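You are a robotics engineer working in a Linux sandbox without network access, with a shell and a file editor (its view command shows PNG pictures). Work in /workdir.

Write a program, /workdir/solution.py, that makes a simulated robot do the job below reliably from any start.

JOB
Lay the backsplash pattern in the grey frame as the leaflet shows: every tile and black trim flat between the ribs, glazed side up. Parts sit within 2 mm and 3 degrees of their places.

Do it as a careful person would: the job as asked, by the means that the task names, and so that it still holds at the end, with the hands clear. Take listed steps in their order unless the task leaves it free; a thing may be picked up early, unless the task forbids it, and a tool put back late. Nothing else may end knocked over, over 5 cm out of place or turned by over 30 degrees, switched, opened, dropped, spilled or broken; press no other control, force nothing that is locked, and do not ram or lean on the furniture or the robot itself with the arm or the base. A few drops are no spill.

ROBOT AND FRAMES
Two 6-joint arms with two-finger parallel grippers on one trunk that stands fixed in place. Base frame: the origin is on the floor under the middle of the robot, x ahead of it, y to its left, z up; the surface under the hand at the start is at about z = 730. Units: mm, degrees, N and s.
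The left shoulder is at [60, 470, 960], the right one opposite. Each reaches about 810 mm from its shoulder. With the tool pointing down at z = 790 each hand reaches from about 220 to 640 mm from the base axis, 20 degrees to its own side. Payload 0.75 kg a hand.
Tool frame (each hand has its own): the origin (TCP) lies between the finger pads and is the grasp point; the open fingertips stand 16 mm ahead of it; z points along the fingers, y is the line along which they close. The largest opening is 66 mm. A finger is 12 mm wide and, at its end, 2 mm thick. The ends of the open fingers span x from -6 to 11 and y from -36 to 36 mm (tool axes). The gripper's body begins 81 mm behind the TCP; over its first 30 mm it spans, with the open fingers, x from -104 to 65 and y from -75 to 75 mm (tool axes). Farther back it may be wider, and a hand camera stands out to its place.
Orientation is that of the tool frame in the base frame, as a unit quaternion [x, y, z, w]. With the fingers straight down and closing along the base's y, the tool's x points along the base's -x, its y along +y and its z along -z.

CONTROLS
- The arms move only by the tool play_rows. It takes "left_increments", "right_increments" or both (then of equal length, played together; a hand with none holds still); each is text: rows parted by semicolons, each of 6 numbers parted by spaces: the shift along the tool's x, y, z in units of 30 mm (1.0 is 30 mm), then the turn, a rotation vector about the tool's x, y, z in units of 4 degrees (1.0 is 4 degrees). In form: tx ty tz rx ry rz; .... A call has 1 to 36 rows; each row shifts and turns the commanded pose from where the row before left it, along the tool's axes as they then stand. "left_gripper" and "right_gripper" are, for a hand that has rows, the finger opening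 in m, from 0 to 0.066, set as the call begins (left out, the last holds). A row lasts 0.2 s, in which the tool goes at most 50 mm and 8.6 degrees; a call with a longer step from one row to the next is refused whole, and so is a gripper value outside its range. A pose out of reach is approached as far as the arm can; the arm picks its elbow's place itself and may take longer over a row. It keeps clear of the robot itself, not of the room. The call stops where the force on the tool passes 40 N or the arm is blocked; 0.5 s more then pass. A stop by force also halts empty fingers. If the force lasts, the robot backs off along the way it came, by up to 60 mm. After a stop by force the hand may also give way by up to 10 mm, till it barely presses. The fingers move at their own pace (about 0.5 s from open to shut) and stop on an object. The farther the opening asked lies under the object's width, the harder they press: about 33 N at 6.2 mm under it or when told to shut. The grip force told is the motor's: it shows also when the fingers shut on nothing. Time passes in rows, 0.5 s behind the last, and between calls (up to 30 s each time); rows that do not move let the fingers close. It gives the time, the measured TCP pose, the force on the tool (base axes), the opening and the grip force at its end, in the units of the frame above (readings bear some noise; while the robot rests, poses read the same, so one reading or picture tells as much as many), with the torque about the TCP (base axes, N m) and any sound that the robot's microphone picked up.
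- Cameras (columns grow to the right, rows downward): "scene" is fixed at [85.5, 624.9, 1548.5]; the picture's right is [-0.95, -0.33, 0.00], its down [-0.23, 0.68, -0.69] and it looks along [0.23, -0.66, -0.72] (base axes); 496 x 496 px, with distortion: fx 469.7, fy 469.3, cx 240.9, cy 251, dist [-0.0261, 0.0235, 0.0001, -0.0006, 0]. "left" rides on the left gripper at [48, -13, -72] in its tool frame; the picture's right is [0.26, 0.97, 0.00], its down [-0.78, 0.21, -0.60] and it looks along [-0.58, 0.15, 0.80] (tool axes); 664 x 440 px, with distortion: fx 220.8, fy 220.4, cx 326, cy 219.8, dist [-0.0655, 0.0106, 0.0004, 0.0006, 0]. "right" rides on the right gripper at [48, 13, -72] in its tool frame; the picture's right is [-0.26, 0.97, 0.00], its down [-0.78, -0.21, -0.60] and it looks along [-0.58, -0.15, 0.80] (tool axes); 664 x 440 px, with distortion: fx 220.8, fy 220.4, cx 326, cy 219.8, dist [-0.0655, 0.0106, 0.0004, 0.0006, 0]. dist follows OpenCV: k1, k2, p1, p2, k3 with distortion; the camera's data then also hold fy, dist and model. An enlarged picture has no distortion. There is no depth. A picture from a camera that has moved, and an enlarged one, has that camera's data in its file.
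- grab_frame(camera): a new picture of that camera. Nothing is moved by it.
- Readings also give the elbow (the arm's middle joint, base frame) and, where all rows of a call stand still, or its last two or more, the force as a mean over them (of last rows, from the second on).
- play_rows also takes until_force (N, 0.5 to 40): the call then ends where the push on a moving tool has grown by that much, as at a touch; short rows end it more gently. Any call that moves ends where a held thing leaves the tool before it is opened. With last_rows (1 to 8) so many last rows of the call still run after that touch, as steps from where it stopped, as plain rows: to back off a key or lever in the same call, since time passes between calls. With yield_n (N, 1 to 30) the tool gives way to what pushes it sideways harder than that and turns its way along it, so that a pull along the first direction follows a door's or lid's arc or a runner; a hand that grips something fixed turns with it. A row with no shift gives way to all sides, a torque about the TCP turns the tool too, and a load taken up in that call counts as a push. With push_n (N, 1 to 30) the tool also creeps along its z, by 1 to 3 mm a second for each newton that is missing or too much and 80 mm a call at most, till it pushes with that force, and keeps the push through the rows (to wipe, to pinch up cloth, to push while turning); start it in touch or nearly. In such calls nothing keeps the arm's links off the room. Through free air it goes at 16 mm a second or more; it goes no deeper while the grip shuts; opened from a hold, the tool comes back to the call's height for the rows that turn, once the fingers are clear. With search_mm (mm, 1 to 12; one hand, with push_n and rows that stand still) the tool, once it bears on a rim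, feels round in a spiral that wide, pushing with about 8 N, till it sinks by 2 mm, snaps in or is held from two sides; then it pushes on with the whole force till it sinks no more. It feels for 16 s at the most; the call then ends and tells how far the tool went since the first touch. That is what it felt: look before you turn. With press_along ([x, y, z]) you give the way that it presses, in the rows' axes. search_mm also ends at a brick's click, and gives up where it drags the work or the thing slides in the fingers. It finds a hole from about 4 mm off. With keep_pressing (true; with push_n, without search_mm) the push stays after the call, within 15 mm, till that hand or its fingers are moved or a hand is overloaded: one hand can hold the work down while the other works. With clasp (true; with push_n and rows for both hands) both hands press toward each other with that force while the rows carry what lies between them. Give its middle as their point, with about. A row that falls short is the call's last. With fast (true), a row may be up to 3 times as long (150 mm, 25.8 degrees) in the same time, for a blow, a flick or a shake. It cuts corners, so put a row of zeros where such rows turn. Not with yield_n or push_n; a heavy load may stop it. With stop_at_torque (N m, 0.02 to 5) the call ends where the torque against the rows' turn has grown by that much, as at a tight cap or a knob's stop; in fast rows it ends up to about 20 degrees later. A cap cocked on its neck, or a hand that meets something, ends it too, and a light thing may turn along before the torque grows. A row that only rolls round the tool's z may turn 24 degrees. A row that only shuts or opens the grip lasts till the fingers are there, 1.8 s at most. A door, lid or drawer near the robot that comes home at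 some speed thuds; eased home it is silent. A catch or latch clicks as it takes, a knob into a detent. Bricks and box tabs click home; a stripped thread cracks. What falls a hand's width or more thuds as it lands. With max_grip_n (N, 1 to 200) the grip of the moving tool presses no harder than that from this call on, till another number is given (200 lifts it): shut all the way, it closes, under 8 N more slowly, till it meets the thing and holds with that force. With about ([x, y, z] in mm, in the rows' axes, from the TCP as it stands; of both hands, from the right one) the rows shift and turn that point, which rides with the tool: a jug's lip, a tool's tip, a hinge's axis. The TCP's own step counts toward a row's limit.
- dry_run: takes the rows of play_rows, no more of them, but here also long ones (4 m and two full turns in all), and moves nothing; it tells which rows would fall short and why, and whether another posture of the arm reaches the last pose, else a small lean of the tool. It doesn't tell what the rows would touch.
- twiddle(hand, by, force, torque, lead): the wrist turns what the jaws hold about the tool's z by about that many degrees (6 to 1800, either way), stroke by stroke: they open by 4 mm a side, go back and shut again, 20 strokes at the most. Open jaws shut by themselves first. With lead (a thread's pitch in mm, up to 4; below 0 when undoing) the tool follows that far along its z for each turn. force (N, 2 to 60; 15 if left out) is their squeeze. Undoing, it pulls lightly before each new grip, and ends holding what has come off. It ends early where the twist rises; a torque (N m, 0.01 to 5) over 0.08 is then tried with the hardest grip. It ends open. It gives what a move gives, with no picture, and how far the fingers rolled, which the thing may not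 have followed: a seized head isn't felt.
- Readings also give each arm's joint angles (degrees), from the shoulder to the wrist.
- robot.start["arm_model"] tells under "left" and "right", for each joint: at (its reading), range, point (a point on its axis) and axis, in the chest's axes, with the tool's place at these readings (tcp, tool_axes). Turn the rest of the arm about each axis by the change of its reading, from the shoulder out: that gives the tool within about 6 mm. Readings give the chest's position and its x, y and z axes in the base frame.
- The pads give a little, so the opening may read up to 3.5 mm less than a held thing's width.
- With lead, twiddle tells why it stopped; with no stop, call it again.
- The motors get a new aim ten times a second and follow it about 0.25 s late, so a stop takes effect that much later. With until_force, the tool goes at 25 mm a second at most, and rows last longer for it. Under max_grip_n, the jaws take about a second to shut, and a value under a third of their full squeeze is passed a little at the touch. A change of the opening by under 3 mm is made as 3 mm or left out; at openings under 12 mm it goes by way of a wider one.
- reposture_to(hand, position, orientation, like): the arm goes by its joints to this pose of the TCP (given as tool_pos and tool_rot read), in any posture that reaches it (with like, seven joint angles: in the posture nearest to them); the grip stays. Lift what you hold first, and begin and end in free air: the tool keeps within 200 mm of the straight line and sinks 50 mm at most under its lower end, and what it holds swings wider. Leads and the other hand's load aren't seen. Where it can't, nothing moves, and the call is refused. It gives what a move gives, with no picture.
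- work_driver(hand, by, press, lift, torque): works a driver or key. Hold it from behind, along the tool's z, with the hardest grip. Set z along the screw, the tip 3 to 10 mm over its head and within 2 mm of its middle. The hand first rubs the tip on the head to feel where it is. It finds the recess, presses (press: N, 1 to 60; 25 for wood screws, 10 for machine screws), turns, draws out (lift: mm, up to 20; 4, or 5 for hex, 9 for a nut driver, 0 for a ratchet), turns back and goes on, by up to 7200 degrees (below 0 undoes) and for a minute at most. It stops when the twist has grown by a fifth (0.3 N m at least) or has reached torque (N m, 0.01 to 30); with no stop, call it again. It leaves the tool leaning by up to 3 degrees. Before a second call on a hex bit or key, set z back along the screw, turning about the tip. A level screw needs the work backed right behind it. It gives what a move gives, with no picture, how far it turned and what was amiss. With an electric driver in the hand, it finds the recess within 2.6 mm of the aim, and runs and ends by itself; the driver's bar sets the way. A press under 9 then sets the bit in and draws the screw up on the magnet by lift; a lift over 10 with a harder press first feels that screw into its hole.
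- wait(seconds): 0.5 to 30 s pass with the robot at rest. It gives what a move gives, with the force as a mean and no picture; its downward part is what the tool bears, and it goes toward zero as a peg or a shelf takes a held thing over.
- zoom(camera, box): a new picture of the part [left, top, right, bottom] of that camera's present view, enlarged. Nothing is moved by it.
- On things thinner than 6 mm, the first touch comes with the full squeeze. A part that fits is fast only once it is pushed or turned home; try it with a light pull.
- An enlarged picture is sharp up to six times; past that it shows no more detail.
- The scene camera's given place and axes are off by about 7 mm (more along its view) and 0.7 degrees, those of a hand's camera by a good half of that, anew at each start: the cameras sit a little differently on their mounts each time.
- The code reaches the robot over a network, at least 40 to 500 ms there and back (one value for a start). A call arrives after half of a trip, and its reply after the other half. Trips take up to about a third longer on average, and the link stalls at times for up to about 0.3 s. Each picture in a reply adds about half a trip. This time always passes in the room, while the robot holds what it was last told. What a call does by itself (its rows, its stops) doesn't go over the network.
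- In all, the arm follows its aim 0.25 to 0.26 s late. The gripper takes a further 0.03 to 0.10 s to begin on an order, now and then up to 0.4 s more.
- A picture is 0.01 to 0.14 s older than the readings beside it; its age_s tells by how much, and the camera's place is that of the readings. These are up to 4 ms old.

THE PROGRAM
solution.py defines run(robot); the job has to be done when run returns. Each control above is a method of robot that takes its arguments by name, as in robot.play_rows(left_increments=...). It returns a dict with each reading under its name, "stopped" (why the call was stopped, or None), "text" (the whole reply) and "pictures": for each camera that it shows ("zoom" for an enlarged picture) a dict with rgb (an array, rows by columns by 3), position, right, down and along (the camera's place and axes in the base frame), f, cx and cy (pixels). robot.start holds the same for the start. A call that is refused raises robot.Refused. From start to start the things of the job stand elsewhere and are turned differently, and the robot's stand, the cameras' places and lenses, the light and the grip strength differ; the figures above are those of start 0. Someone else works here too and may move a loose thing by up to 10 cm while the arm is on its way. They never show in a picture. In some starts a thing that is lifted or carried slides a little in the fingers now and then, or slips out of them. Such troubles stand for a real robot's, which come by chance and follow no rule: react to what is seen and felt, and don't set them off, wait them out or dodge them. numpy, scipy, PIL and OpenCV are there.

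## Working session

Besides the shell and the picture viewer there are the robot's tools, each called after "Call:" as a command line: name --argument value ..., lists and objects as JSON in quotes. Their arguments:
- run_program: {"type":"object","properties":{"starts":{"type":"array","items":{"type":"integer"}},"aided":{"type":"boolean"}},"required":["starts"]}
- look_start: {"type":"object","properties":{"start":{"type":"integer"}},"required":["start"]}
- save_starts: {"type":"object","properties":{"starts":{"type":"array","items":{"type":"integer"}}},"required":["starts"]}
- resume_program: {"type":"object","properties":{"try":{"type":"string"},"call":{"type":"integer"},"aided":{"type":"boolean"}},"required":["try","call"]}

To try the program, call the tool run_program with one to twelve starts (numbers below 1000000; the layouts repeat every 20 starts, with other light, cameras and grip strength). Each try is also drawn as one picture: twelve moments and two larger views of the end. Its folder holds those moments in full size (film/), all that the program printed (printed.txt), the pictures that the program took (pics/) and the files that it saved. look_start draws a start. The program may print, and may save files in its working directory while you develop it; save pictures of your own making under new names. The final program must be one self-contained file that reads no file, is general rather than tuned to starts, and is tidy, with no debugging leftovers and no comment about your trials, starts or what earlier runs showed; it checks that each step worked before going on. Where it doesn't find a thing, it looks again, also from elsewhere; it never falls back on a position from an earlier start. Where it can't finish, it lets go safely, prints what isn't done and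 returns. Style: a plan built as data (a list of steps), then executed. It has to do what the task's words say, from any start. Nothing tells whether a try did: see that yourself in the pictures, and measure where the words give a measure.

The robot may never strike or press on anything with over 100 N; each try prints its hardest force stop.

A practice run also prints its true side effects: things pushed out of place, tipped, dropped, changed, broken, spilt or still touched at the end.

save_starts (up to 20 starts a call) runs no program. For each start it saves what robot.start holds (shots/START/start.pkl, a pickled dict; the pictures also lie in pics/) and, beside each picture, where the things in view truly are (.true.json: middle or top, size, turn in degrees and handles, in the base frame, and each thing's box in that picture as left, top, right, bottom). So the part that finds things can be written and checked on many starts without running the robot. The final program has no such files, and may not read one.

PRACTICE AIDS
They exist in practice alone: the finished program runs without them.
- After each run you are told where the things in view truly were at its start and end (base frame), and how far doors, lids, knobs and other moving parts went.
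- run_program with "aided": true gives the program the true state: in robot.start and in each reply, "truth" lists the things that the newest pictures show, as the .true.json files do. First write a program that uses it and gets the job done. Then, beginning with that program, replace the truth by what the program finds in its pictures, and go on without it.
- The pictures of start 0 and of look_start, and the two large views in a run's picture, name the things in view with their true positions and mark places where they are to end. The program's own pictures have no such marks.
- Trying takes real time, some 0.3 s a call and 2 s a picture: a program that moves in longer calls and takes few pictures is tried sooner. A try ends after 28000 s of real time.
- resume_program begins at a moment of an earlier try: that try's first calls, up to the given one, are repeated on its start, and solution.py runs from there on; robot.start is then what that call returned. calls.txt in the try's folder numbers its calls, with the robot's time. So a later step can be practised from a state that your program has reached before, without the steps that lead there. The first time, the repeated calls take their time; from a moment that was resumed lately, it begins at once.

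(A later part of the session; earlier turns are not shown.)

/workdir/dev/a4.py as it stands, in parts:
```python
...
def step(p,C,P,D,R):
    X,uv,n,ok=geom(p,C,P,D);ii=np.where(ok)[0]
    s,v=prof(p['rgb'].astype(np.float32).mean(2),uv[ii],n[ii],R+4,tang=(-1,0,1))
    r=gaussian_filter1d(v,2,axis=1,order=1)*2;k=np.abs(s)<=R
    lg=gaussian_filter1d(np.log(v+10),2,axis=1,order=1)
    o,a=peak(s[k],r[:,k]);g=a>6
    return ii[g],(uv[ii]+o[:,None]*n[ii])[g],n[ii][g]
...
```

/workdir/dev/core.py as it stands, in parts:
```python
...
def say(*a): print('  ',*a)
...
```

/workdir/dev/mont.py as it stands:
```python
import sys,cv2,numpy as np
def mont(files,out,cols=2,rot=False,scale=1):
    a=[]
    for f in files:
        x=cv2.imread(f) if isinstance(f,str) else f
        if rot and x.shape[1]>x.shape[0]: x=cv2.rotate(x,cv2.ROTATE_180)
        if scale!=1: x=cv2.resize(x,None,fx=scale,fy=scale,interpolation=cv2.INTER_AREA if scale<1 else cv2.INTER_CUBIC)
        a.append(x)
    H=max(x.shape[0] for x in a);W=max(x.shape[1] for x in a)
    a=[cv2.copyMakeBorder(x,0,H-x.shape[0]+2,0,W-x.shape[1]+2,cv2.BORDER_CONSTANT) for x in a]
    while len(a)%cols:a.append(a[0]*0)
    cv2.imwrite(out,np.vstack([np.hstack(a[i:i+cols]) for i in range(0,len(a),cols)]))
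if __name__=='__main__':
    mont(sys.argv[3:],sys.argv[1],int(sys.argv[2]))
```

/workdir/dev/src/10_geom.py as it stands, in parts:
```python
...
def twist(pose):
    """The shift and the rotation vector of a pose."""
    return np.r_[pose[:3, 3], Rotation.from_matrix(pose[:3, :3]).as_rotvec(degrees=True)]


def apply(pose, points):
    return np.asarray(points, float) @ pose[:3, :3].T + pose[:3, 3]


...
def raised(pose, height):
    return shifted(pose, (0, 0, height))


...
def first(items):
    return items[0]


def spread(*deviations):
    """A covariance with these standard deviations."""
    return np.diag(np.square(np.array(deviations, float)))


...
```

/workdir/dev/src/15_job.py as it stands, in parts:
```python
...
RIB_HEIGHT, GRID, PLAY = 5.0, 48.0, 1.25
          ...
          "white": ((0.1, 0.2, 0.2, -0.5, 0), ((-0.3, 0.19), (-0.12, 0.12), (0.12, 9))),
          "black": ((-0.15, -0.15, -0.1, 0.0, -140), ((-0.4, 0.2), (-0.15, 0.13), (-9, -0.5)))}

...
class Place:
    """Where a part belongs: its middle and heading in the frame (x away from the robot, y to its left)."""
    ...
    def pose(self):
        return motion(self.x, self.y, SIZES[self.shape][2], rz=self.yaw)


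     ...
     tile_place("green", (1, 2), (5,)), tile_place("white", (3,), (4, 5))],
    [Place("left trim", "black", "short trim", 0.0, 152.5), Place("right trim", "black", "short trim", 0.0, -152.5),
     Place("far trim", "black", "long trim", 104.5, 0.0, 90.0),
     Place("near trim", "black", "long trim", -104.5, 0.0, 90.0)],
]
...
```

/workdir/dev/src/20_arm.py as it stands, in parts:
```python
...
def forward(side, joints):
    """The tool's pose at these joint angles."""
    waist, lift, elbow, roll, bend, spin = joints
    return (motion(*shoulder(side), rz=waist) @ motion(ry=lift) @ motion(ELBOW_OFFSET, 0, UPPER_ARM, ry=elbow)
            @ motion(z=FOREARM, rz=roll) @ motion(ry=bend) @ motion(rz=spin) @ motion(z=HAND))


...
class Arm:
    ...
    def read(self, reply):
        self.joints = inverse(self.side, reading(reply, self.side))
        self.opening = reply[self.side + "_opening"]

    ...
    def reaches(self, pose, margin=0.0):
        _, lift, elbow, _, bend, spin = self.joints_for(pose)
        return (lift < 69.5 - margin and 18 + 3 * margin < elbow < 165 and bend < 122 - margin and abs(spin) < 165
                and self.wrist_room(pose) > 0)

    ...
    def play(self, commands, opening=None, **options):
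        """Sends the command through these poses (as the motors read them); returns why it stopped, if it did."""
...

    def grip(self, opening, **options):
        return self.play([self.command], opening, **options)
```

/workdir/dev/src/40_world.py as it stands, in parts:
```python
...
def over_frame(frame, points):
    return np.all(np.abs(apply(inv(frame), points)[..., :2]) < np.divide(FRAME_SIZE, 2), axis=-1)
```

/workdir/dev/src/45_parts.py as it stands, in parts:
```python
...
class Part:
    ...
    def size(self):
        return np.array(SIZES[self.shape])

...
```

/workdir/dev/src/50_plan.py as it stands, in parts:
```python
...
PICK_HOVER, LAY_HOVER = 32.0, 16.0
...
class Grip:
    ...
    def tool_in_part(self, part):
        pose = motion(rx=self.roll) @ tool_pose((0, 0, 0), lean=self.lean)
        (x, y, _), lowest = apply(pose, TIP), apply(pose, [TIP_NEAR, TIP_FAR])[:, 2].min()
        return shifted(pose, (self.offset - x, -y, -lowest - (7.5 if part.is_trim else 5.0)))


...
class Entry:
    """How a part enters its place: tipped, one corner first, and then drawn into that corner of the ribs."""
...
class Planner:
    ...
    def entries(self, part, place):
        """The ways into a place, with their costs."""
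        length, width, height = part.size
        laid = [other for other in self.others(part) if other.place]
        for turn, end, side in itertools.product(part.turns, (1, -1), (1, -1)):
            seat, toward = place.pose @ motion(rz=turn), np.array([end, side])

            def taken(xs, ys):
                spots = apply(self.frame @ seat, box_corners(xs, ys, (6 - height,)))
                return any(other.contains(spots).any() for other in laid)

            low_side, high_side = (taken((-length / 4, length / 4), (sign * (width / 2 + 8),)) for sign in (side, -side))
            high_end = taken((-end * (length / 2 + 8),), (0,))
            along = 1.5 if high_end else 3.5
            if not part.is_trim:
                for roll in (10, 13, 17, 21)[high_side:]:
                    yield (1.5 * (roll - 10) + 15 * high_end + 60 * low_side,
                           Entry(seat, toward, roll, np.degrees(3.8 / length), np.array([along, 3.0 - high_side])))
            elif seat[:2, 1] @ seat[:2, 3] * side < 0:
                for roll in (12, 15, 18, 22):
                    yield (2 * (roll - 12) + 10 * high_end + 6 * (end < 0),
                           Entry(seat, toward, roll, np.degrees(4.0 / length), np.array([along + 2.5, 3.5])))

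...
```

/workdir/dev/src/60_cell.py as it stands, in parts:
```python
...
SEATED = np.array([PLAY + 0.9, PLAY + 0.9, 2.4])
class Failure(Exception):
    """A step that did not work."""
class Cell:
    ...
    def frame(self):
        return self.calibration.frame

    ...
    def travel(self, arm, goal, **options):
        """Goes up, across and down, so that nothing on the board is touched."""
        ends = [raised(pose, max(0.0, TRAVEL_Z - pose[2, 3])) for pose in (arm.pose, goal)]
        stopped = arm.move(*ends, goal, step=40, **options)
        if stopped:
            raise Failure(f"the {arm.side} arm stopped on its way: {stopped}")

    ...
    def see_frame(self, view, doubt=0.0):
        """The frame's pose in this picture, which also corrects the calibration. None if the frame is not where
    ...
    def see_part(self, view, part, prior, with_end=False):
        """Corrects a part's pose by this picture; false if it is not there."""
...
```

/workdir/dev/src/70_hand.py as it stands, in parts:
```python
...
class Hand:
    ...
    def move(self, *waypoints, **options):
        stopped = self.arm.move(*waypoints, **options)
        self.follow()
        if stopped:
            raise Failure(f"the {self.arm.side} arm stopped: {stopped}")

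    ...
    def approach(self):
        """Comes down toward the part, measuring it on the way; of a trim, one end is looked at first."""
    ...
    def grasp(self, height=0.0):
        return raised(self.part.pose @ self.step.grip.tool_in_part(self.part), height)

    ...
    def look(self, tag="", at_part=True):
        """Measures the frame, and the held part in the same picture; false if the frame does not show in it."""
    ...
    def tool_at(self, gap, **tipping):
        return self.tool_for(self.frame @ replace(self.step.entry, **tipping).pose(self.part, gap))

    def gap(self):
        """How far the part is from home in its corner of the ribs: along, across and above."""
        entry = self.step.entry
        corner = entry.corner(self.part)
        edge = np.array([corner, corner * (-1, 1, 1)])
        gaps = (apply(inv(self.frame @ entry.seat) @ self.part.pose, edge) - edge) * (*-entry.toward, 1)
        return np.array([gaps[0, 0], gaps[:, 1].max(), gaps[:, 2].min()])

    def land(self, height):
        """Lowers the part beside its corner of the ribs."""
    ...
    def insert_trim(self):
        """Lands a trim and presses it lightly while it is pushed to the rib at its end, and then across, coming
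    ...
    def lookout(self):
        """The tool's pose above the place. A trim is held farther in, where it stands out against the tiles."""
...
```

```bash
cd /workdir/dev; cat src/60_cell* src/70_hand*
```

```text
# ---------------------------------------------------------------- looking

TRAVEL_Z = 832.0
FLOOR_SPOTS = box_corners(np.arange(-1.5, 2) * GRID, np.arange(-2.5, 3) * GRID, (0,))
# The views for the calibration: the arm, the point of the frame, the distance and the hand's yaw. The first comes
# again at the end, which shows whether the frame has stayed where it was.
CALIBRATION_VIEWS = [(side, (x, y * sign, 0), distance, yaw * sign) for side, sign in SIDES.items()
                     for x, y, distance, yaw in ((-40, 40, 200, -10), (-20, 70, 170, -70), (-60, 20, 150, 10))]
CALIBRATION_VIEWS += CALIBRATION_VIEWS[:1]
# Where the cameras look for loose parts, from the frame's middle: first the likely spots, then the whole board.
LIKELY_SPOTS = [(-110, 340), (-60, 250), (30, 330), (-170, -40), (-110, -340), (-60, -230), (10, -360)]
BOARD_SPOTS = list(itertools.product((-180, -60, 60), range(-420, 421, 105)))
# The board ends this far beyond the frame's middle; behind it stands the leaflet, with tiles pictured on it.
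BOARD_END = 150.0
# How far a seated part's corners may seem to be from their places: along, across and in height.
SEATED = np.array([PLAY + 0.9, PLAY + 0.9, 2.4])


class Failure(Exception):
    """A step that did not work."""


class Cell:
    """The robot, and what it knows about the frame and the parts."""

    def __init__(self, robot):
        self.robot = robot
        self.arms = {side: Arm(robot, side) for side in SIDES}
        self.calibration = Calibration(self.arms)
        self.parts = []
        self.board_end = 0.0

    @property
    def frame(self):
        return self.calibration.frame

    @property
    def laid(self):
        return [part for part in self.parts if part.place]

    @property
    def missing(self):
        return Counter(place.kind for place in PLACES) - Counter(part.kind for part in self.parts)

    def look(self, arm, tag=""):
        view = View(arm, self.robot.grab_frame(camera=arm.side)["pictures"][arm.side])
        snap(self, arm, tag)  # DEV
        return view

    def travel(self, arm, goal, **options):
        """Goes up, across and down, so that nothing on the board is touched."""
        ends = [raised(pose, max(0.0, TRAVEL_Z - pose[2, 3])) for pose in (arm.pose, goal)]
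        stopped = arm.move(*ends, goal, step=40, **options)
        if stopped:
            raise Failure(f"the {arm.side} arm stopped on its way: {stopped}")

    def park(self, arm):
        if norm((arm.pose - parking(arm.side))[:3, 3]) > 30:
            self.travel(arm, parking(arm.side))

    def use(self, side):
        """This arm, with the other one out of its way."""
        for other in self.arms.values():
            if other.side != side:
                self.park(other)
        return self.arms[side]

    def look_at(self, target, distance, yaws=(0,), side=None):
        """A picture of this point, by the given or else the nearer arm; None if neither can get a view of it."""
        for arm in sorted(self.arms.values(), key=lambda arm: (arm.side != side, norm(target - shoulder(arm.side)))):
            pose = viewpoint(arm, target, distance, yaws)
            if pose is not None:
                self.travel(self.use(arm.side), pose, opening=FULL_OPENING)
                return self.look(arm, "at")
        return None

    def see_frame(self, view, doubt=0.0):
        """The frame's pose in this picture, which also corrects the calibration. None if the frame is not where
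        it is expected, or not within about doubt of there."""
        if view is None:
            return None
        pose, prior = self.calibration.expect(view)
        fit = fit_frame(view, pose, prior + spread(doubt, doubt, 0, 0, 0, doubt / 5), self.parts)
        say("frame", view.arm.side, fit.agreeing, fit.visible, "moved", twist(inv(pose) @ fit.pose))  # DEV
        surprise = np.abs(twist(inv(pose) @ fit.pose)[[0, 1, 5]])
        excess = (surprise - 3 * np.sqrt(np.diag(prior)[[0, 1, 5]])).max()
        if fit.support < 0.55 or fit.agreeing < 60 or excess > 3 and not doubt:
            return None
        if excess > 0:
            self.calibration.loosen(norm(surprise[:2]), surprise[2])
        self.calibration.update(view, fit)
        for part in self.laid:
            part.pose = self.frame @ part.seat
        return inv(view.from_base) @ fit.pose

    def find_frame(self):
        """Searches for the frame from high above, in case it has been moved."""
        for spot in ((-20, 0, 0), (-20, 90, 0), (-20, -90, 0), (-100, 0, 0)):
            if self.see_frame(self.look_at(apply(self.frame, spot), 300), doubt=50) is not None:
                return
        raise Failure("the frame is not to be found")

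    def see_part(self, view, part, prior, with_end=False):
        """Corrects a part's pose by this picture; false if it is not there."""
        fit = fit_part(view, part, view.from_base @ part.pose, prior, self.parts)
        say("part", fit.agreeing, fit.visible, "moved", twist(inv(view.from_base @ part.pose) @ fit.pose), fit.information[0, 0].round())  # DEV
        if fit.support < 0.55 or fit.agreeing < 20 or with_end and fit.information[0, 0] < 10:
            return False
        part.pose = inv(view.from_base) @ fit.pose
        return True

    def confirm_seat(self, view, frame, part, place):
        """Whether this picture, with the frame's pose in it, shows the part flat in its place. If so, it is laid."""
        if frame is None or not self.see_part(view, part, spread(2, 2, 2, 3, 3, 2)):
            return False
        corners, error = part.corners()[::2], part.error(frame @ place.pose)
        say("SEAT", place.name, np.abs(apply(error, corners) - corners).max(0), twist(error), truth(self, part, place.pose))  # DEV
        if np.any(np.abs(apply(error, corners) - corners) > SEATED):
            return False
        home = view.from_base @ frame @ place.pose
        flat = inv(home) @ fit_part(view, part, home, spread(1, 1, 0.05, 0.05, 0.05, 1), self.parts).pose
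        part.place, part.seat = place, place.pose @ motion(*np.clip(flat[:2, 3], -PLAY, PLAY), rz=heading(flat))
        part.pose = self.frame @ part.seat
        return True

    def view_of_place(self, place, side=None):
        """A picture that shows the whole of a place, and the frame's pose in it. A trim lies across the picture."""
        yaws = [heading(self.frame) + wrap(place.yaw + turn) for turn in (90, -90)] if "trim" in place.shape else (0,)
        view = self.look_at(apply(self.frame, (place.x, place.y, 10)), 110 + 0.4 * SIZES[place.shape][0], yaws, side)
        return view, self.see_frame(view)

    def calibrate_by(self, side, spot, distance, yaw):
        view = self.look_at(apply(self.frame, spot), distance, (yaw,), side)
        seen = self.see_frame(view) is not None
        if seen and view.arm.grey is None:
            floor = view.project(apply(view.from_base @ self.frame, FLOOR_SPOTS))
            view.arm.grey = np.median(view.at(view.rgb, floor[~view.at(view.covered(), floor)]), 0)
        return seen

    def calibrate(self):
        """Finds the frame, and from its ribs how the arms and their cameras truly stand."""
        views = [View(arm, self.robot.start["pictures"][side]) for side, arm in self.arms.items()]
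        for view in views:
            view.arm.mount_error = twist(camera_mount(view.arm.side) @ locate_fingers(view).pose)
        seen = inv(views[0].from_base) @ fit_frame(views[0], *self.calibration.expect(views[0]), []).pose
        self.calibration.frame_state[:2] = seen[:2, 3]
        self.calibration.doubt_all(20)
        for arm in self.arms.values():
            arm.reposture(parking(arm.side))
        for _ in range(4):
            if all(self.calibrate_by(*view) for view in CALIBRATION_VIEWS):
                self.board_end = max(seen[0, 3], self.frame[0, 3]) + BOARD_END
                return
            self.calibration.doubt_all(20)
            self.find_frame()
        raise Failure("the views of the frame do not agree")

    def survey(self, near=None):
        """Looks over the board, from this point outward, until every part is accounted for."""
        spots = [apply(self.frame, (*spot, 0)) for spot in LIKELY_SPOTS + BOARD_SPOTS]
        if near is not None:
            spots = sorted(spots + [near], key=lambda spot: norm(spot - near))
        for spot in spots:
            if not self.missing:
                break
            view = self.look_at(spot, 330)
            for part in find_parts(view, self.frame, self.laid) if view else ():
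                say("   found", part.colour, part.shape, twist(part.pose))  # DEV
                if part.pose[0, 3] < self.board_end:
                    self.parts = [other for other in self.parts if other.place or not other.overlaps(part)] + [part]
        say("survey missing", dict(self.missing), len(self.parts))  # DEV


# ---------------------------------------------------------------- handling

class Hand:
    """An arm at work on one step."""

    def __init__(self, cell, step, failures):
        self.cell, self.step, self.part, self.failures = cell, step, step.part, failures
        self.arm = cell.use(step.arm.side)
        self.frame, self.origin, self.in_tool = cell.frame, None, None

    @property
    def holds(self):
        return abs(self.arm.opening - (self.part.size[1] - 1)) < 2.5 + abs(self.step.grip.roll) / 8

    def tool_for(self, pose):
        return pose @ inv(self.in_tool)

    def follow(self):
        if self.in_tool is not None:
            self.part.pose = self.arm.pose @ self.in_tool

    def move(self, *waypoints, **options):
        stopped = self.arm.move(*waypoints, **options)
        self.follow()
        if stopped:
            raise Failure(f"the {self.arm.side} arm stopped: {stopped}")

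    def carry(self, goal):
        try:
            self.cell.travel(self.arm, goal)
        finally:
            self.follow()

    def approach(self):
        """Comes down toward the part, measuring it on the way; of a trim, one end is looked at first."""
        cell, arm, part, grip = self.cell, self.arm, self.part, self.step.grip
        in_frame = over_frame(cell.frame, part.pose[:3, 3]) and part.pose[2, 3] < cell.frame[2, 3] + part.size[2] + 8
        prior = spread(2 if in_frame else 8, 8, 2, 0.3, 0.2, 3) if part.is_trim else spread(8, 8, 3, 0.7, 0.7, 3)

        def find(with_end=False):
            if not cell.see_part(cell.look(arm, "pick"), part, prior, with_end):
                raise Failure("the part is no longer where it was seen")

        over_end = raised(part.pose @ replace(grip, offset=30 - part.size[0] / 2).tool_in_part(part), 50)
        if part.is_trim and not in_frame and arm.reaches(over_end):
            cell.travel(arm, over_end, opening=part.size[1] + grip.room)
            find(with_end=True)
            prior[0, 0] = 0.3
            self.move(self.grasp(50), self.grasp(PICK_HOVER))
        else:
            cell.travel(arm, self.grasp(PICK_HOVER), opening=part.size[1] + grip.room)
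        find()
        prior[:2, :2] = np.minimum(prior[:2, :2], 9)
        self.move(self.grasp(12))
        find()

    def grasp(self, height=0.0):
        return raised(self.part.pose @ self.step.grip.tool_in_part(self.part), height)

    def pick(self):
        arm, part = self.arm, self.part
        part.pose = part.pose @ motion(rz=self.step.turn)
        self.approach()
        arm.settle(self.grasp(), (2.5, 1.2, 2.0))
        say("grasp miss", twist(inv(self.grasp()) @ arm.pose))  # DEV
        reached = arm.is_at(self.grasp(), (5.0, 2.5, 4.0))
        if reached:
            arm.grip(0)
        if not (reached and self.holds):
            self.failures[arm.side, self.step.grip] += 1
            raise Failure("the fingers did not get hold of the part")
        held, self.origin = inv(arm.pose) @ part.pose, arm.pose
        self.in_tool = motion(held[0, 3], 0, held[2, 3], ry=np.degrees(np.arctan2(-held[0, 2], -held[2, 2]))) @ DOWN
        self.move(raised(arm.pose, 25))
        self.see_held(self.cell.look(arm, "lifted"))

    def see_held(self, view):
        """Corrects how the part sits between the fingers."""
        prior = spread(3, 0.7, 1.0, 0.7, 1.5, 0.7) if self.part.is_trim else spread(3, 0.7, 2, 1, 3, 1)
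        fit = fit_part(view, self.part, view.from_tool @ self.in_tool, prior)
        say("held", fit.agreeing, fit.visible, "moved", twist(inv(view.from_tool @ self.in_tool) @ fit.pose), self.arm.opening)  # DEV
        if fit.support > 0.5:
            self.in_tool = inv(view.from_tool) @ fit.pose
        self.follow()

    def look(self, tag="", at_part=True):
        """Measures the frame, and the held part in the same picture; false if the frame does not show in it."""
        if not self.holds:
            raise Failure("the part has left the fingers")
        view = self.cell.look(self.arm, tag)
        if at_part:
            self.see_held(view)
        frame = self.cell.see_frame(view)
        self.frame = self.cell.frame if frame is None else frame
        self.follow()
        return frame is not None

    def release(self):
        self.arm.grip(self.part.size[1] + (14 if self.part.is_trim else 8))
        self.in_tool = None
        self.move(raised(self.arm.pose, 35), step=12, free=False)

    def let_go(self):
        """After a failure: puts back what is still held, and comes clear."""
        if self.in_tool is not None and self.holds:
            self.carry(raised(self.origin, LAY_HOVER))
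            self.move(self.origin, step=6, free=False)
        self.release()

    def put_down(self):
        rest = self.step.rest
        self.carry(raised(self.tool_for(rest), LAY_HOVER))
        if over_frame(self.frame, rest[:3, 3]):
            self.look("rest")
        self.move(raised(self.tool_for(rest), 5))
        self.move(raised(self.tool_for(rest), -2), free=False, step=4)
        self.release()
        self.part.pose = rest

    def tool_at(self, gap, **tipping):
        return self.tool_for(self.frame @ replace(self.step.entry, **tipping).pose(self.part, gap))

    def gap(self):
        """How far the part is from home in its corner of the ribs: along, across and above."""
        entry = self.step.entry
        corner = entry.corner(self.part)
        edge = np.array([corner, corner * (-1, 1, 1)])
        gaps = (apply(inv(self.frame @ entry.seat) @ self.part.pose, edge) - edge) * (*-entry.toward, 1)
        return np.array([gaps[0, 0], gaps[:, 1].max(), gaps[:, 2].min()])

    def land(self, height):
        """Lowers the part beside its corner of the ribs."""
        slack = self.step.entry.slack
        self.arm.settle(self.tool_at((*slack, 9)), (1.5, 2.0, 0.8), tries=3)
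        self.follow()
        say("gap above", self.gap())  # DEV
        self.move(self.tool_at((*slack, height)), step=4, free=False)
        self.look("landed", at_part=not self.part.is_trim)
        say("gap landed", self.gap(), twist(inv(self.frame @ self.step.entry.pose(self.part, (0, 0, 0))) @ self.part.pose)[3:], self.arm.lead)  # DEV

    def insert_tile(self):
        """Lands a tile and slides it home in small steps, barely touching. True once a picture shows it there."""
        self.land(0.5)
        home, urge = np.array([0.5, 0.5, 2.5]), np.zeros(3)
        for _ in range(10):
            gap = self.gap()
            if gap[:2].min() < -3:
                return False
            if np.all(gap < home):
                self.look("seated")
                say("gap seated", self.gap())  # DEV
                if np.all(self.gap() < home + 0.3) and self.gap()[:2].min() > -3:
                    return True
                continue
            apart = gap > home
            aim = np.where(apart, np.maximum(gap - 3, -0.7) - urge, np.clip(gap, -1.3, 0) - 0.2)
            aim[2] = 0.8 - urge[2]
            if gap[2] > 4 and urge[2] < 2:
                aim[:2] = np.clip(gap[:2], 1.2, self.step.entry.slack)
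            self.move(self.tool_at(aim), step=3, free=False)
            stuck = apart & (self.gap() > gap - 0.4)
            urge = np.where(stuck, np.minimum(urge + 0.8, 3.2), urge * apart / 2)
            home += 0.15 * stuck
            say("gap", self.gap(), "aimed", aim, twist(inv(self.frame @ self.step.entry.pose(self.part, gap)) @ self.part.pose)[3:], self.arm.lead)  # DEV
        return False

    def insert_trim(self):
        """Lands a trim and presses it lightly while it is pushed to the rib at its end, and then across, coming
        level and upright on the way. True if it has sunk to the floor."""
        self.land(-1.0)
        urge = 4.0
        for _ in range(6):
            before = self.gap()[0]
            self.move(self.tool_at((before - urge, 2.0, -2.0)), step=2, free=False)
            along = self.gap()[0]
            say("gap along", self.gap(), urge, self.arm.lead)  # DEV
            if along < -5:
                return False
            if along > before - 0.6:
                if along < 1.0 or urge > 5 and along < 4:
                    break
                urge = min(urge + 1.5, 7.0)
        for urge in (2.5, 4.0):
            self.move(self.tool_at((along - 1.5, 2.0, -2.0), pitch=0), self.tool_at((along - 1.5, -urge, -2.0), pitch=0),
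                      self.tool_at((along - 1.0, -urge, -2.0), pitch=0, roll=2), step=1.5, free=False)
            say("gap across", self.gap(), twist(inv(self.frame @ self.step.entry.seat) @ self.part.pose), self.arm.lead)  # DEV
            if np.all(self.gap()[1:] < (2.0, 1.8)):
                return True
        return False

    def lookout(self):
        """The tool's pose above the place. A trim is held farther in, where it stands out against the tiles."""
        entry = self.step.entry
        if not self.part.is_trim:
            return self.tool_at((*entry.slack, LAY_HOVER))
        along = -40 * entry.toward[0] * bool(self.step.grip.offset)
        poses = [self.tool_at((along * share, -40 * share, LAY_HOVER + 18)) for share in (1, 0.6, 0)]
        return next((pose for pose in poses if self.arm.reaches(pose, 1) and clear_of_trunk(self.arm, pose, 14)), poses[-1])

    def lay(self, place):
        """Puts the part into its place, lets go and looks whether it lies flat."""
        cell, part, entry = self.cell, self.part, self.step.entry
        for attempt in range(3):
            if part.is_trim or not attempt:
                self.carry(self.lookout())
                if not self.look("hover"):
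                    raise Failure("the frame is no longer where it was seen")
            if part.is_trim:
                self.move(self.tool_at((*entry.slack, LAY_HOVER + 14)))
            if self.insert_trim() if part.is_trim else self.insert_tile():
                break
        self.release()
        part.pose = cell.frame @ entry.seat
        view = None if part.is_trim else cell.look(self.arm, "laid")
        if not (cell.confirm_seat(view, cell.see_frame(view), part, place)
                or cell.confirm_seat(*cell.view_of_place(place, self.arm.side), part, place)):
            self.failures[self.arm.side, entry.direction] += 1
            say("NOT SEATED")  # DEV
```

```bash
cd /workdir/dev; cat src/80_run*; cat dbg.py; cat e10.py; cat core.py; cat t10.py
```

```text
# ---------------------------------------------------------------- the plan

def fill(cell, place):
    """Brings a part to this place, and starts afresh from whatever goes wrong on the way."""
    failures, trouble = Counter(), "it does not lie flat"
    for _ in range(8):
        loose = [part for part in cell.parts if part.kind == place.kind and not part.place]
        strays = [part for part in loose if over_frame(cell.frame, part.pose[:3, 3])]
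        step = loose and Planner(cell.arms, cell.frame, cell.parts, failures).next_step(strays or loose, place)
        if not step:
            raise Failure("there is no such part within reach")
        say("STEP", place.name, step.arm.side, step.grip, "call", cell.robot.n, step.entry and (step.entry.toward, step.entry.roll, heading(step.entry.seat)))  # DEV
        hand = Hand(cell, step, failures)
        try:
            hand.pick()
            if step.entry:
                hand.lay(place)
            else:
                hand.put_down()
        except (Failure, cell.robot.Refused) as failure:
            trouble = str(failure)
            print(f"{place.name}: {trouble}")
            hand.let_go()
            cell.parts.remove(step.part)
            cell.find_frame()
            cell.survey(near=step.part.pose[:3, 3])
        if step.part.place:
            return
    raise Failure(trouble)


def check_pattern(cell):
    """Looks at every laid part once more, and lays again any that is out of its place."""
    unchecked = cell.laid
    while unchecked:
        part = unchecked.pop(0)
        view, frame = cell.view_of_place(part.place)
        if cell.confirm_seat(view, frame, part, part.place):
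            unchecked = [other for other in unchecked if other.is_trim or norm((other.pose - part.pose)[:2, 3]) > 110
                         or not cell.confirm_seat(view, frame, other, other.place)]
        else:
            place, part.place = part.place, None
            fill(cell, place)


PLAN = [("find the frame", Cell.calibrate, ()),
        ("find the parts", Cell.survey, ()),
        *((f"lay the {place.name}", fill, (place,)) for place in PLACES),
        ("check the pattern", check_pattern, ())]


def run(robot):
    cell = Cell(robot)
    for number, (name, action, arguments) in enumerate(PLAN):
        try:
            action(cell, *arguments)
            checkpoint(cell, number)  # DEV
        except (Failure, robot.Refused) as failure:
            print(f"Could not {name}: {failure}. Not done: {', '.join(step[0] for step in PLAN[number:])}.")
            break
    for arm in cell.arms.values():
        cell.park(arm)

# ---- development harness (not part of the final program)
import pickle as _pk, time as _tm, traceback as _tb, copy as _cp
np.set_printoptions(precision=2,suppress=True,linewidth=200)
class Logged:
    def __init__(s,robot,n0=0):
        s._r=robot;s.start=robot.start;s.Refused=robot.Refused;s.log=[('start',{},s._strip(robot.start),0)];s.n=n0;s.last=robot.start
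    def _strip(s,r):
        r=dict(r)
        if r.get('pictures'): r['pictures']={k:{a:b for a,b in p.items() if a!='rgb'} for k,p in r['pictures'].items()}
        return r
    def __getattr__(s,name):
        if name.startswith('_'): raise AttributeError(name)
        def f(**kw):
            t=_tm.time();s.n+=1;r=getattr(s._r,name)(**kw);s.log.append((name,dict(kw),s._strip(r),_tm.time()-t))
            if 'left_tool_pos' in r: s.last=r
            if r.get('stopped'): print('   [stopped]',r['stopped'])
            return r
        return f
    def __reduce__(s): return (dict,())
NOTES=[]
def note(robot,tag,**kw): NOTES.append(dict(n=robot.n,tag=tag,**_cp.deepcopy(kw)))
main=run
def run(robot):
    r=Logged(robot);t=_tm.time()
    try: main(r)
    except Exception: print(_tb.format_exc())
    print('calls',r.n,'real s',round(_tm.time()-t),'robot s',r.last['time_s'])
    _pk.dump((r.log,NOTES),open('log.pkl','wb'))
def say(*a): print('  ',*a)
def snap(cell,arm,tag):
    note(cell.robot,tag,side=arm.side,off=arm.offsets,me=arm.mount_error,grey=arm.grey,frame=cell.frame,cov=cell.calibration.covariance,
         parts=[(p.colour,p.shape,p.pose,p.place and p.place.name,p.seat) for p in cell.parts])
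def truth(cell,part,cellpose):
    t=next((l[2]['truth'] for l in cell.robot.log[::-1] if l[2].get('truth')),None)
    if not t or part.is_trim: return ''
    f=[x for l in cell.robot.log for x in l[2].get('truth') or [] if 'frame' in x['name']][-1]
    F=motion(*f['centre'][:2],754,rz=wrap(f['yaw']+90,180));C=F@cellpose
    c=[x for x in t if 'tile' in x['name']]
    if not c: return 'no truth'
    x=min(c,key=lambda x:norm(np.subtract(x['centre'][:2],C[:2,3])))
    return f"TRUE {apply(inv(C),x['centre'])+(0,0,6)} yaw {wrap(x['yaw']-heading(C),90):.0f} tilt {x['tilt']} frame {f['centre'][:2]} {f['yaw']}"
def checkpoint(cell,name):
    _pk.dump(dict(n=cell.robot.n,arms={h:{k:v for k,v in a.__dict__.items() if k!='robot'} for h,a in cell.arms.items()},fs=cell.calibration.frame_state,cov=cell.calibration.covariance,
      parts=[(p.colour,p.shape,p.pose,p.place and p.place.name,p.seat) for p in cell.parts]),open(f'cp_{name}.pkl','wb'));print('checkpoint',name,'call',cell.robot.n)
def restore(robot,path):
    d=_pk.load(open(path,'rb'));robot.start=_pk.load(open('/workdir/shots/0/start.pkl','rb'));c=Cell(robot);pl={p.name:p for p in itertools.chain(*LEAFLET)}
    for h,a in d['arms'].items(): c.arms[h].__dict__.update(a)
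    c.calibration.frame_state=d['fs'];c.calibration.covariance=d['cov'];c.parts=[Part(a,b,p,pl.get(n),s if s is not None or not n else pl[n].pose) for a,b,p,n,s in d['parts']];c.board_end=c.frame[0,3]+150
    for a in c.arms.values():
        if a.__dict__.pop('command_known',None) is not None: a.leads=JOINT_LEAD.copy()
    return c

def main(robot):
    import glob
    d=RESUME
    robot.n=_pk.load(open(d,'rb'))['n']
    cell=restore(robot,d)
    k=int(d.split('cp_')[1].split('.')[0])
    for number,(name,action,arguments) in list(enumerate(PLAN))[k+1:]:
        try:
            action(cell,*arguments);checkpoint(cell,number)
        except Failure as f:
            print('Could not',name,f);break
    for arm in cell.arms.values(): cell.park(arm)
import glob,os,pickle,json,sys,time
_d=os.path.dirname(os.path.abspath(__file__))
for _f in sorted(glob.glob(_d+'/src/[0-9]*.py')): exec(compile(open(_f).read(),_f,'exec'))
from mont import mont
np.set_printoptions(precision=2,suppress=True,linewidth=200)
class FakeRobot:
    def __init__(s,start): s.start=start
def bgr(v,k=1): return cv2.resize(v.rgb[...,::-1].astype(np.uint8),None,fx=k,fy=k,interpolation=cv2.INTER_CUBIC)
def dots(v,im,X,col=(0,0,255),k=1):
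    for u in v.project(X[X[:,2]>10]):
        if abs(u).max()<5000: cv2.circle(im,tuple((((u+.5)*k-.5)*16).astype(int)),10,col,-1,cv2.LINE_AA,4)
    return im
def outl(im,m,col=(0,255,0)):
    cv2.drawContours(im,cv2.findContours(m.astype(np.uint8),cv2.RETR_LIST,cv2.CHAIN_APPROX_NONE)[0],-1,col,1);return im
def shot(s): return pickle.load(open(f'/workdir/shots/{s}/start.pkl','rb'))
class Run:
    def __init__(s,n,st=None):
        s.dir=glob.glob(f'/workdir/runs/{n:03d}_start{"*" if st is None else st}')[0];s.log,s.notes=pickle.load(open(s.dir+'/log.pkl','rb'))
        import re;m=re.findall(r'^calls (\d+)',open(s.dir+'/printed.txt').read(),re.M);k=int(m[-1])+1-len(s.log) if m else 0
        s.log=s.log[:1]+[('x',{},{},0)]*k+s.log[1:]
    def note(s,n): return [x for x in s.notes if x['n']==n][0]
    def picture(s,i,cam=None):
        k=cam or list(s.log[i][2]['pictures'])[0];p=dict(s.log[i][2]['pictures'][k]);p['rgb']=cv2.imread(s.file(i,k))[...,::-1].copy();return p
    def file(s,i,k):
        if i==0: return f'{s.dir}/pics/000_{k}.png'
        fs=sorted((f for f in glob.glob(s.dir+'/pics/*.png') if '/000_' not in f),key=lambda f:int(os.path.basename(f).split('_')[0]))
        return fs[-sum(1 for l in s.log[i:] if l[2].get('pictures'))]
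    def reply(s,i):
        while i and 'left_tool_pos' not in s.log[i][2]: i-=1
        return s.log[i][2] if 'left_tool_pos' in s.log[i][2] else shot(0)
    def view(s,nt):
        a=Arm(FakeRobot(s.reply(nt['n'])),nt['side']);a.offsets=nt['off'].copy();a.mount_error=nt['me'].copy();a.grey=nt['grey'];return View(a,s.picture(nt['n']))
    def commands(s,h):
        T=reading(s.log[0][2],h)
        for i,(n,kw,r,_) in enumerate(s.log):
            if n=='play_rows' and h+'_increments' in kw:
                for row in kw[h+'_increments'].split(';'): T=T@motion(*np.array(row.split(),float)*[30,30,30,4,4,4])
                yield i,T,reading(r,h),r
def show_part(v,p,pose,m=None,k=2,crop=True,others=()):
    m=v.covered() if m is None else m
    e=part_edges(v,p,pose,m,others);im=bgr(v,k);dots(v,im,apply(pose,e.points),(0,0,255),k)
    for u in e.find(v,pose,4)[2]: cv2.circle(im,tuple((((u+.5)*k-.5)*16).astype(int)),12,(0,255,0),-1,cv2.LINE_AA,4)
    outl(im,cv2.resize(m.astype(np.uint8),None,fx=k,fy=k,interpolation=cv2.INTER_NEAREST),(255,128,0))
    if crop:
        u=v.project(apply(pose,e.points));c=((u.clip(0,[im.shape[1]/k,im.shape[0]/k]).min(0)+u.clip(0,[im.shape[1]/k,im.shape[0]/k]).max(0))/2*k).astype(int)
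        x0=int(np.clip(c[0]-260,0,max(0,im.shape[1]-520)));y0=int(np.clip(c[1]-220,0,max(0,im.shape[0]-440)));im=im[y0:y0+440,x0:x0+520]
    return im
def say(*a): print('  ',*a)
PL={p.name:p for p in itertools.chain(*LEAFLET)}
def parts_of(nt): return [Part(a,b,p.copy(),PL.get(n),s if s is not None or not n else PL[n].pose) for a,b,p,n,s in nt['parts']]
def save(ims,cols=2,name='a',scale=1): mont(ims,f'/workdir/v/{name}.png',cols,scale=scale)
def show_edges(v,pose,sets,k=2,reach=3):
    im=bgr(v,k)
    for e in sets:
        X=apply(pose,e.points);ok=(X[:,2]>15)&(norm(X,axis=1)<2.3*v.focal)&~v.at(e.hidden,v.project(X));dots(v,im,X[ok],(0,0,255),k)
        for u in e.find(v,pose,reach)[2]: cv2.circle(im,tuple((((u+.5)*k-.5)*16).astype(int)),12,(0,255,0),-1,cv2.LINE_AA,4)
    return im
from core import *
def world(fx,fy,fyaw=0):
    F=motion(fx,fy,754,rz=fyaw);P=[]
    def add(c,s,x,y,yaw=0): P.append(Part(c,s,motion(fx+x,fy+y,742+SIZES[s][2],rz=yaw)))
    for c,x,y in(('white',-168,239),('white',-50,239),('green',68,239),('green',-168,322),('white',-50,322),('green',68,322),('green',-50,405),('white',68,405)): add(c,'long',x,y)
    for c,x,y in(('blue',-170,-325),('blue',-90,-325),('yellow',-10,-325),('blue',70,-325),('blue',-170,-405),('yellow',-90,-405),('white',-10,-405),('white',70,-405)): add(c,'square',x,y)
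    for y in(-207,-253): add('black','short trim',-5,y)
    for x in(-156,-201): add('black','long trim',x,0,90)
    return F,P
if __name__=='__main__':
  arms={h:Arm(FakeRobot(shot(0)),h) for h in SIDES}
  for fx,fy in eval(sys.argv[1]):
    F,P=world(fx,fy);print('==',fx,fy)
    for place in PLACES:
        t=time.time();out='';c=[p for p in P if not p.place and p.kind==place.kind]
        for k in range(3):
            s=Planner(arms,F,P,Counter()).next_step(c,place)
            if not s: out+=' NONE';c[0].pose=F@place.pose;c[0].place=place;break
            g=s.grip;out+=f' | {s.arm.side} {g.lean}/{g.offset}/{g.roll}/{g.room}'
            if s.entry:
                e=s.entry;out+=f' roll {e.roll} yaw {heading(e.seat):.0f} to {e.toward} q {s.arm.joints_for(F@e.pose(s.part,(0,0,0))@g.tool_in_part(s.part)).round()[[1,2,4,5]]}';s.part.pose=F@place.pose;s.part.place=place;s.part.seat=place.pose;break
            s.part.pose=s.rest;out+=f' at {twist(inv(F)@s.rest)[[0,1,2,5]].round()}';c=[s.part]
        if len(sys.argv)>2 or 'trim' in place.name or 'NONE' in out or ' at ' in out: print(f'{place.name[-22:]:22s} {time.time()-t:4.1f}s',out)
```

```bash
cd /workdir/dev; cp -r src src_old2; python3 - <<'E'
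import re
def sub(f,a,b):
    s=open('src/'+f).read(); assert s.count(a)==1,(f,a,s.count(a)); open('src/'+f,'w').write(s.replace(a,b))
sub('15_job.py','0.0, -140)','0.0, -200)')
sub('15_job.py','''    [Place("left trim", "black", "short trim", 0.0, 152.5), Place("right trim", "black", "short trim", 0.0, -152.5),
     Place("far trim", "black", "long trim", 104.5, 0.0, 90.0),
''','''    [Place("far trim", "black", "long trim", 104.5, 0.0, 90.0),
     Place("left trim", "black", "short trim", 0.0, 152.5), Place("right trim", "black", "short trim", 0.0, -152.5),
''')
sub('50_plan.py','(7.5 if part.is_trim else 5.0)','(6.5 if part.is_trim else 5.0)')
sub('50_plan.py','''            along = 1.5 if high_end else 3.5
''','''            along = 1.5 if high_end else 7.0 if part.is_trim else 3.5
''')
sub('50_plan.py','''                    yield (2 * (roll - 12) + 10 * high_end + 6 * (end < 0),
                           Entry(seat, toward, roll, np.degrees(4.0 / length), np.array([along + 2.5, 3.5])))''',
'''                    yield (2 * (roll - 12) + 150 * high_end + 6 * (end < 0),
                           Entry(seat, toward, roll, np.degrees(4.0 / length), np.array([along, 4.0])))''')
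sub('20_arm.py','''    def grip(self, opening, **options):
        return self.play([self.command], opening, **options)
''','''    def grip(self, opening):
        self.play([self.command], opening)

    def relax(self):
        """Stops pressing on whatever the hand touches."""
        self.play([forward(self.side, self.joints + self.leads.mean(0))])
''')
s=open('src/70_hand.py').read()
a=s.index('    def insert_trim(self):');b=s.index('    def lookout(self):')
s=s[:a]+'''    def insert_trim(self):
        """Lands a trim and presses it lightly while it is pushed against the rib at its end, and then across.
        True if it has sunk to the floor."""
        self.land(-1.0)
        for along, across in ((-3, 3.5), (-7, 2.5), (-7, 3.5), (-7, 2.0)):
            self.move(self.tool_at((along, across, self.gap()[2] - 2)), step=2, free=False)
            say("gap along", self.gap(), along, self.arm.lead)  # DEV
            if along < -3 and self.gap()[0] < 3.5:
                break
        along, home = self.gap()[0], False
        for across in (-4, -5.5) if -4.5 < along < 3.5 else ():
            self.move(*(self.tool_at((along - 3, aim, -2), pitch=0) for aim in (2, across)), step=1.5, free=False)
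            say("gap across", self.gap(), twist(inv(self.frame @ self.step.entry.seat) @ self.part.pose), self.arm.lead)  # DEV
            home = self.gap()[1] < 2.7 and self.gap()[2] < 2
            if home:
                break
        self.arm.relax()
        return home

'''+s[b:]
a=s.index('    def approach(self):');b=s.index('    def grasp(self')
s=s[:a]+'''    def approach(self):
        """Comes down toward the part, measuring it on the way. A trim is too narrow to show how far away it is, so
        the frame beside it is measured too, and one of its ends is looked at first."""
        cell, arm, part, grip = self.cell, self.arm, self.part, self.step.grip
        in_frame = over_frame(cell.frame, part.pose[:3, 3]) and part.pose[2, 3] < cell.frame[2, 3] + part.size[2] + 8
        prior = spread(8, 8, 3, 0.7, 0.7, 3)
        if part.is_trim:
            prior = spread(2, 4, 1, 0.3, 0.3, 1) if in_frame else spread(8, 8, 0.15, 0.1, 0.05, 3)

        def find(with_end=False):
            view = cell.look(arm, "pick")
            if part.is_trim:
                cell.see_frame(view)
            if not cell.see_part(view, part, prior, with_end):
                raise Failure("the part is no longer where it was seen")

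        over_end = raised(part.pose @ replace(grip, offset=30 - part.size[0] / 2).tool_in_part(part), 50)
        if part.is_trim and not in_frame and arm.reaches(over_end):
            cell.travel(arm, over_end, opening=part.size[1] + grip.room)
            find(with_end=True)
            prior[0, 0] = 0.3
            self.move(self.grasp(50), self.grasp(PICK_HOVER))
        else:
            cell.travel(arm, self.grasp(PICK_HOVER), opening=part.size[1] + grip.room)
        find()
        prior[:2, :2] = np.minimum(prior[:2, :2], 9)
        self.move(self.grasp(12))
        find()

'''+s[b:]
s=s.replace("spread(3, 0.7, 1.0, 0.7, 1.5, 0.7) if self.part.is_trim","spread(3, 0.7, 0.3, 0.7, 0.4, 0.7) if self.part.is_trim")
s=s.replace("(14 if self.part.is_trim else 8)","(10 if self.part.is_trim else 8)")
open('src/70_hand.py','w').write(s)
sub('60_cell.py','''        if frame is None or not self.see_part(view, part, spread(2, 2, 2, 3, 3, 2)):
            return False
''','''        prior = spread(3, 3, 2, 0.3, 0.3, 1.5) if part.is_trim else spread(2, 2, 2, 3, 3, 2)
        if frame is None or not self.see_part(view, part, prior):
            return False
''')
sub('60_cell.py','''> SEATED):''','''> SEATED + (0.5 * part.is_trim,) * 2 + (0,)):''') if False else None
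sub('60_cell.py','''        if np.any(np.abs(apply(error, corners) - corners) > SEATED):''','''        if np.any(np.abs(apply(error, corners) - corners) > (SEATED_TRIM if part.is_trim else SEATED_TILE)):''')
sub('60_cell.py','''SEATED = np.array([PLAY + 0.9, PLAY + 0.9, 2.4])''','''SEATED_TILE, SEATED_TRIM = (PLAY + 0.9, PLAY + 0.9, 2.4), (PLAY + 1.4, PLAY + 1.4, 2.4)''')
sub('60_cell.py','fit.support < 0.55 or fit.agreeing < 60','fit.support < 0.65 or fit.agreeing < 60')
E
python3 t10.py "[(405,-60),(405,40),(412,82,5),(455,90),(505,-10),(555,90),(555,40)]"
```

```text
== 405 -60
ile at row 3, column 4  1.0s  | left 0/0/0.0/14.0 at [-72.  60.  24.   0.] | right 0/0/0.0/14.0 roll 13 yaw 0 to [ 1 -1] q [36. 94. 44. 37.]
ile at row 2, column 6  0.5s  | left 0/0/0.0/14.0 at [-72.  60.  24.   0.] | right 0/0/0.0/14.0 roll 13 yaw 0 to [ 1 -1] q [ 32. 101.  43.  21.]
far trim                0.4s  | right 0/0/0.0/14.0 roll 12 yaw 90 to [1 1] q [ 59.  46.  67. -41.]
left trim               0.2s  | right 8/-45/0.0/14.0 roll 15 yaw 0 to [ 1 -1] q [58. 49. 57. 62.]
right trim              0.2s  | right 0/0/0.0/14.0 roll 12 yaw 0 to [1 1] q [37. 90. 62. 46.]
near trim               1.3s  | left 0/0/15/8.0 at [-161.    0.   10.   90.] | right 0/0/0.0/14.0 roll 12 yaw 90 to [ 1 -1] q [ 43.  78.  67. -39.]
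== 405 40
ile at row 1, column 1  1.3s  | right 0/0/0.0/14.0 at [-84. -48.  17.  90.] | left 0/0/0.0/14.0 roll 10 yaw 0 to [1 1] q [ 45.  74.  60. -25.]
ile at row 1, column 2  1.0s  | right 0/0/0.0/14.0 at [-84. -48.  17.  90.] | left 0/0/0.0/14.0 roll 10 yaw -90 to [-1 -1] q [44. 77. 49. 45.]
ile at row 1, column 3  1.4s  | right 0/0/0.0/14.0 at [-84. -48.  17.  90.] | left 0/0/0.0/14.0 roll 10 yaw -90 to [-1 -1] q [51. 64. 55. 42.]
ile at row 2, column 6  0.6s  | left 0/0/0.0/14.0 at [-72. -36.  24.   0.] | right 0/0/0.0/14.0 roll 13 yaw 0 to [ 1 -1] q [41. 82. 50. 35.]
far trim                0.3s  | left 8/0/0.0/14.0 roll 12 yaw -90 to [ 1 -1] q [57. 50. 59. 44.]
left trim               0.7s  | right 0/0/0.0/14.0 at [-84. -48.  34.   0.] | left 0/0/0.0/14.0 roll 12 yaw 0 to [ 1 -1] q [ 39.  86.  64. -47.]
right trim              0.2s  | right 0/0/0.0/14.0 roll 12 yaw 0 to [1 1] q [49. 66. 75. 51.]
near trim               1.2s  | left 0/0/15/8.0 at [-161.    0.   10.   90.] | left 0/0/0.0/14.0 roll 12 yaw -90 to [1 1] q [46. 72. 70. 38.]Traceback (most recent call last):
  File "/workdir/dev/t10.py", line 12, in <module>
    for fx,fy in eval(sys.argv[1]):
        ^^^^^
ValueError: too many values to unpack (expected 2)
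```

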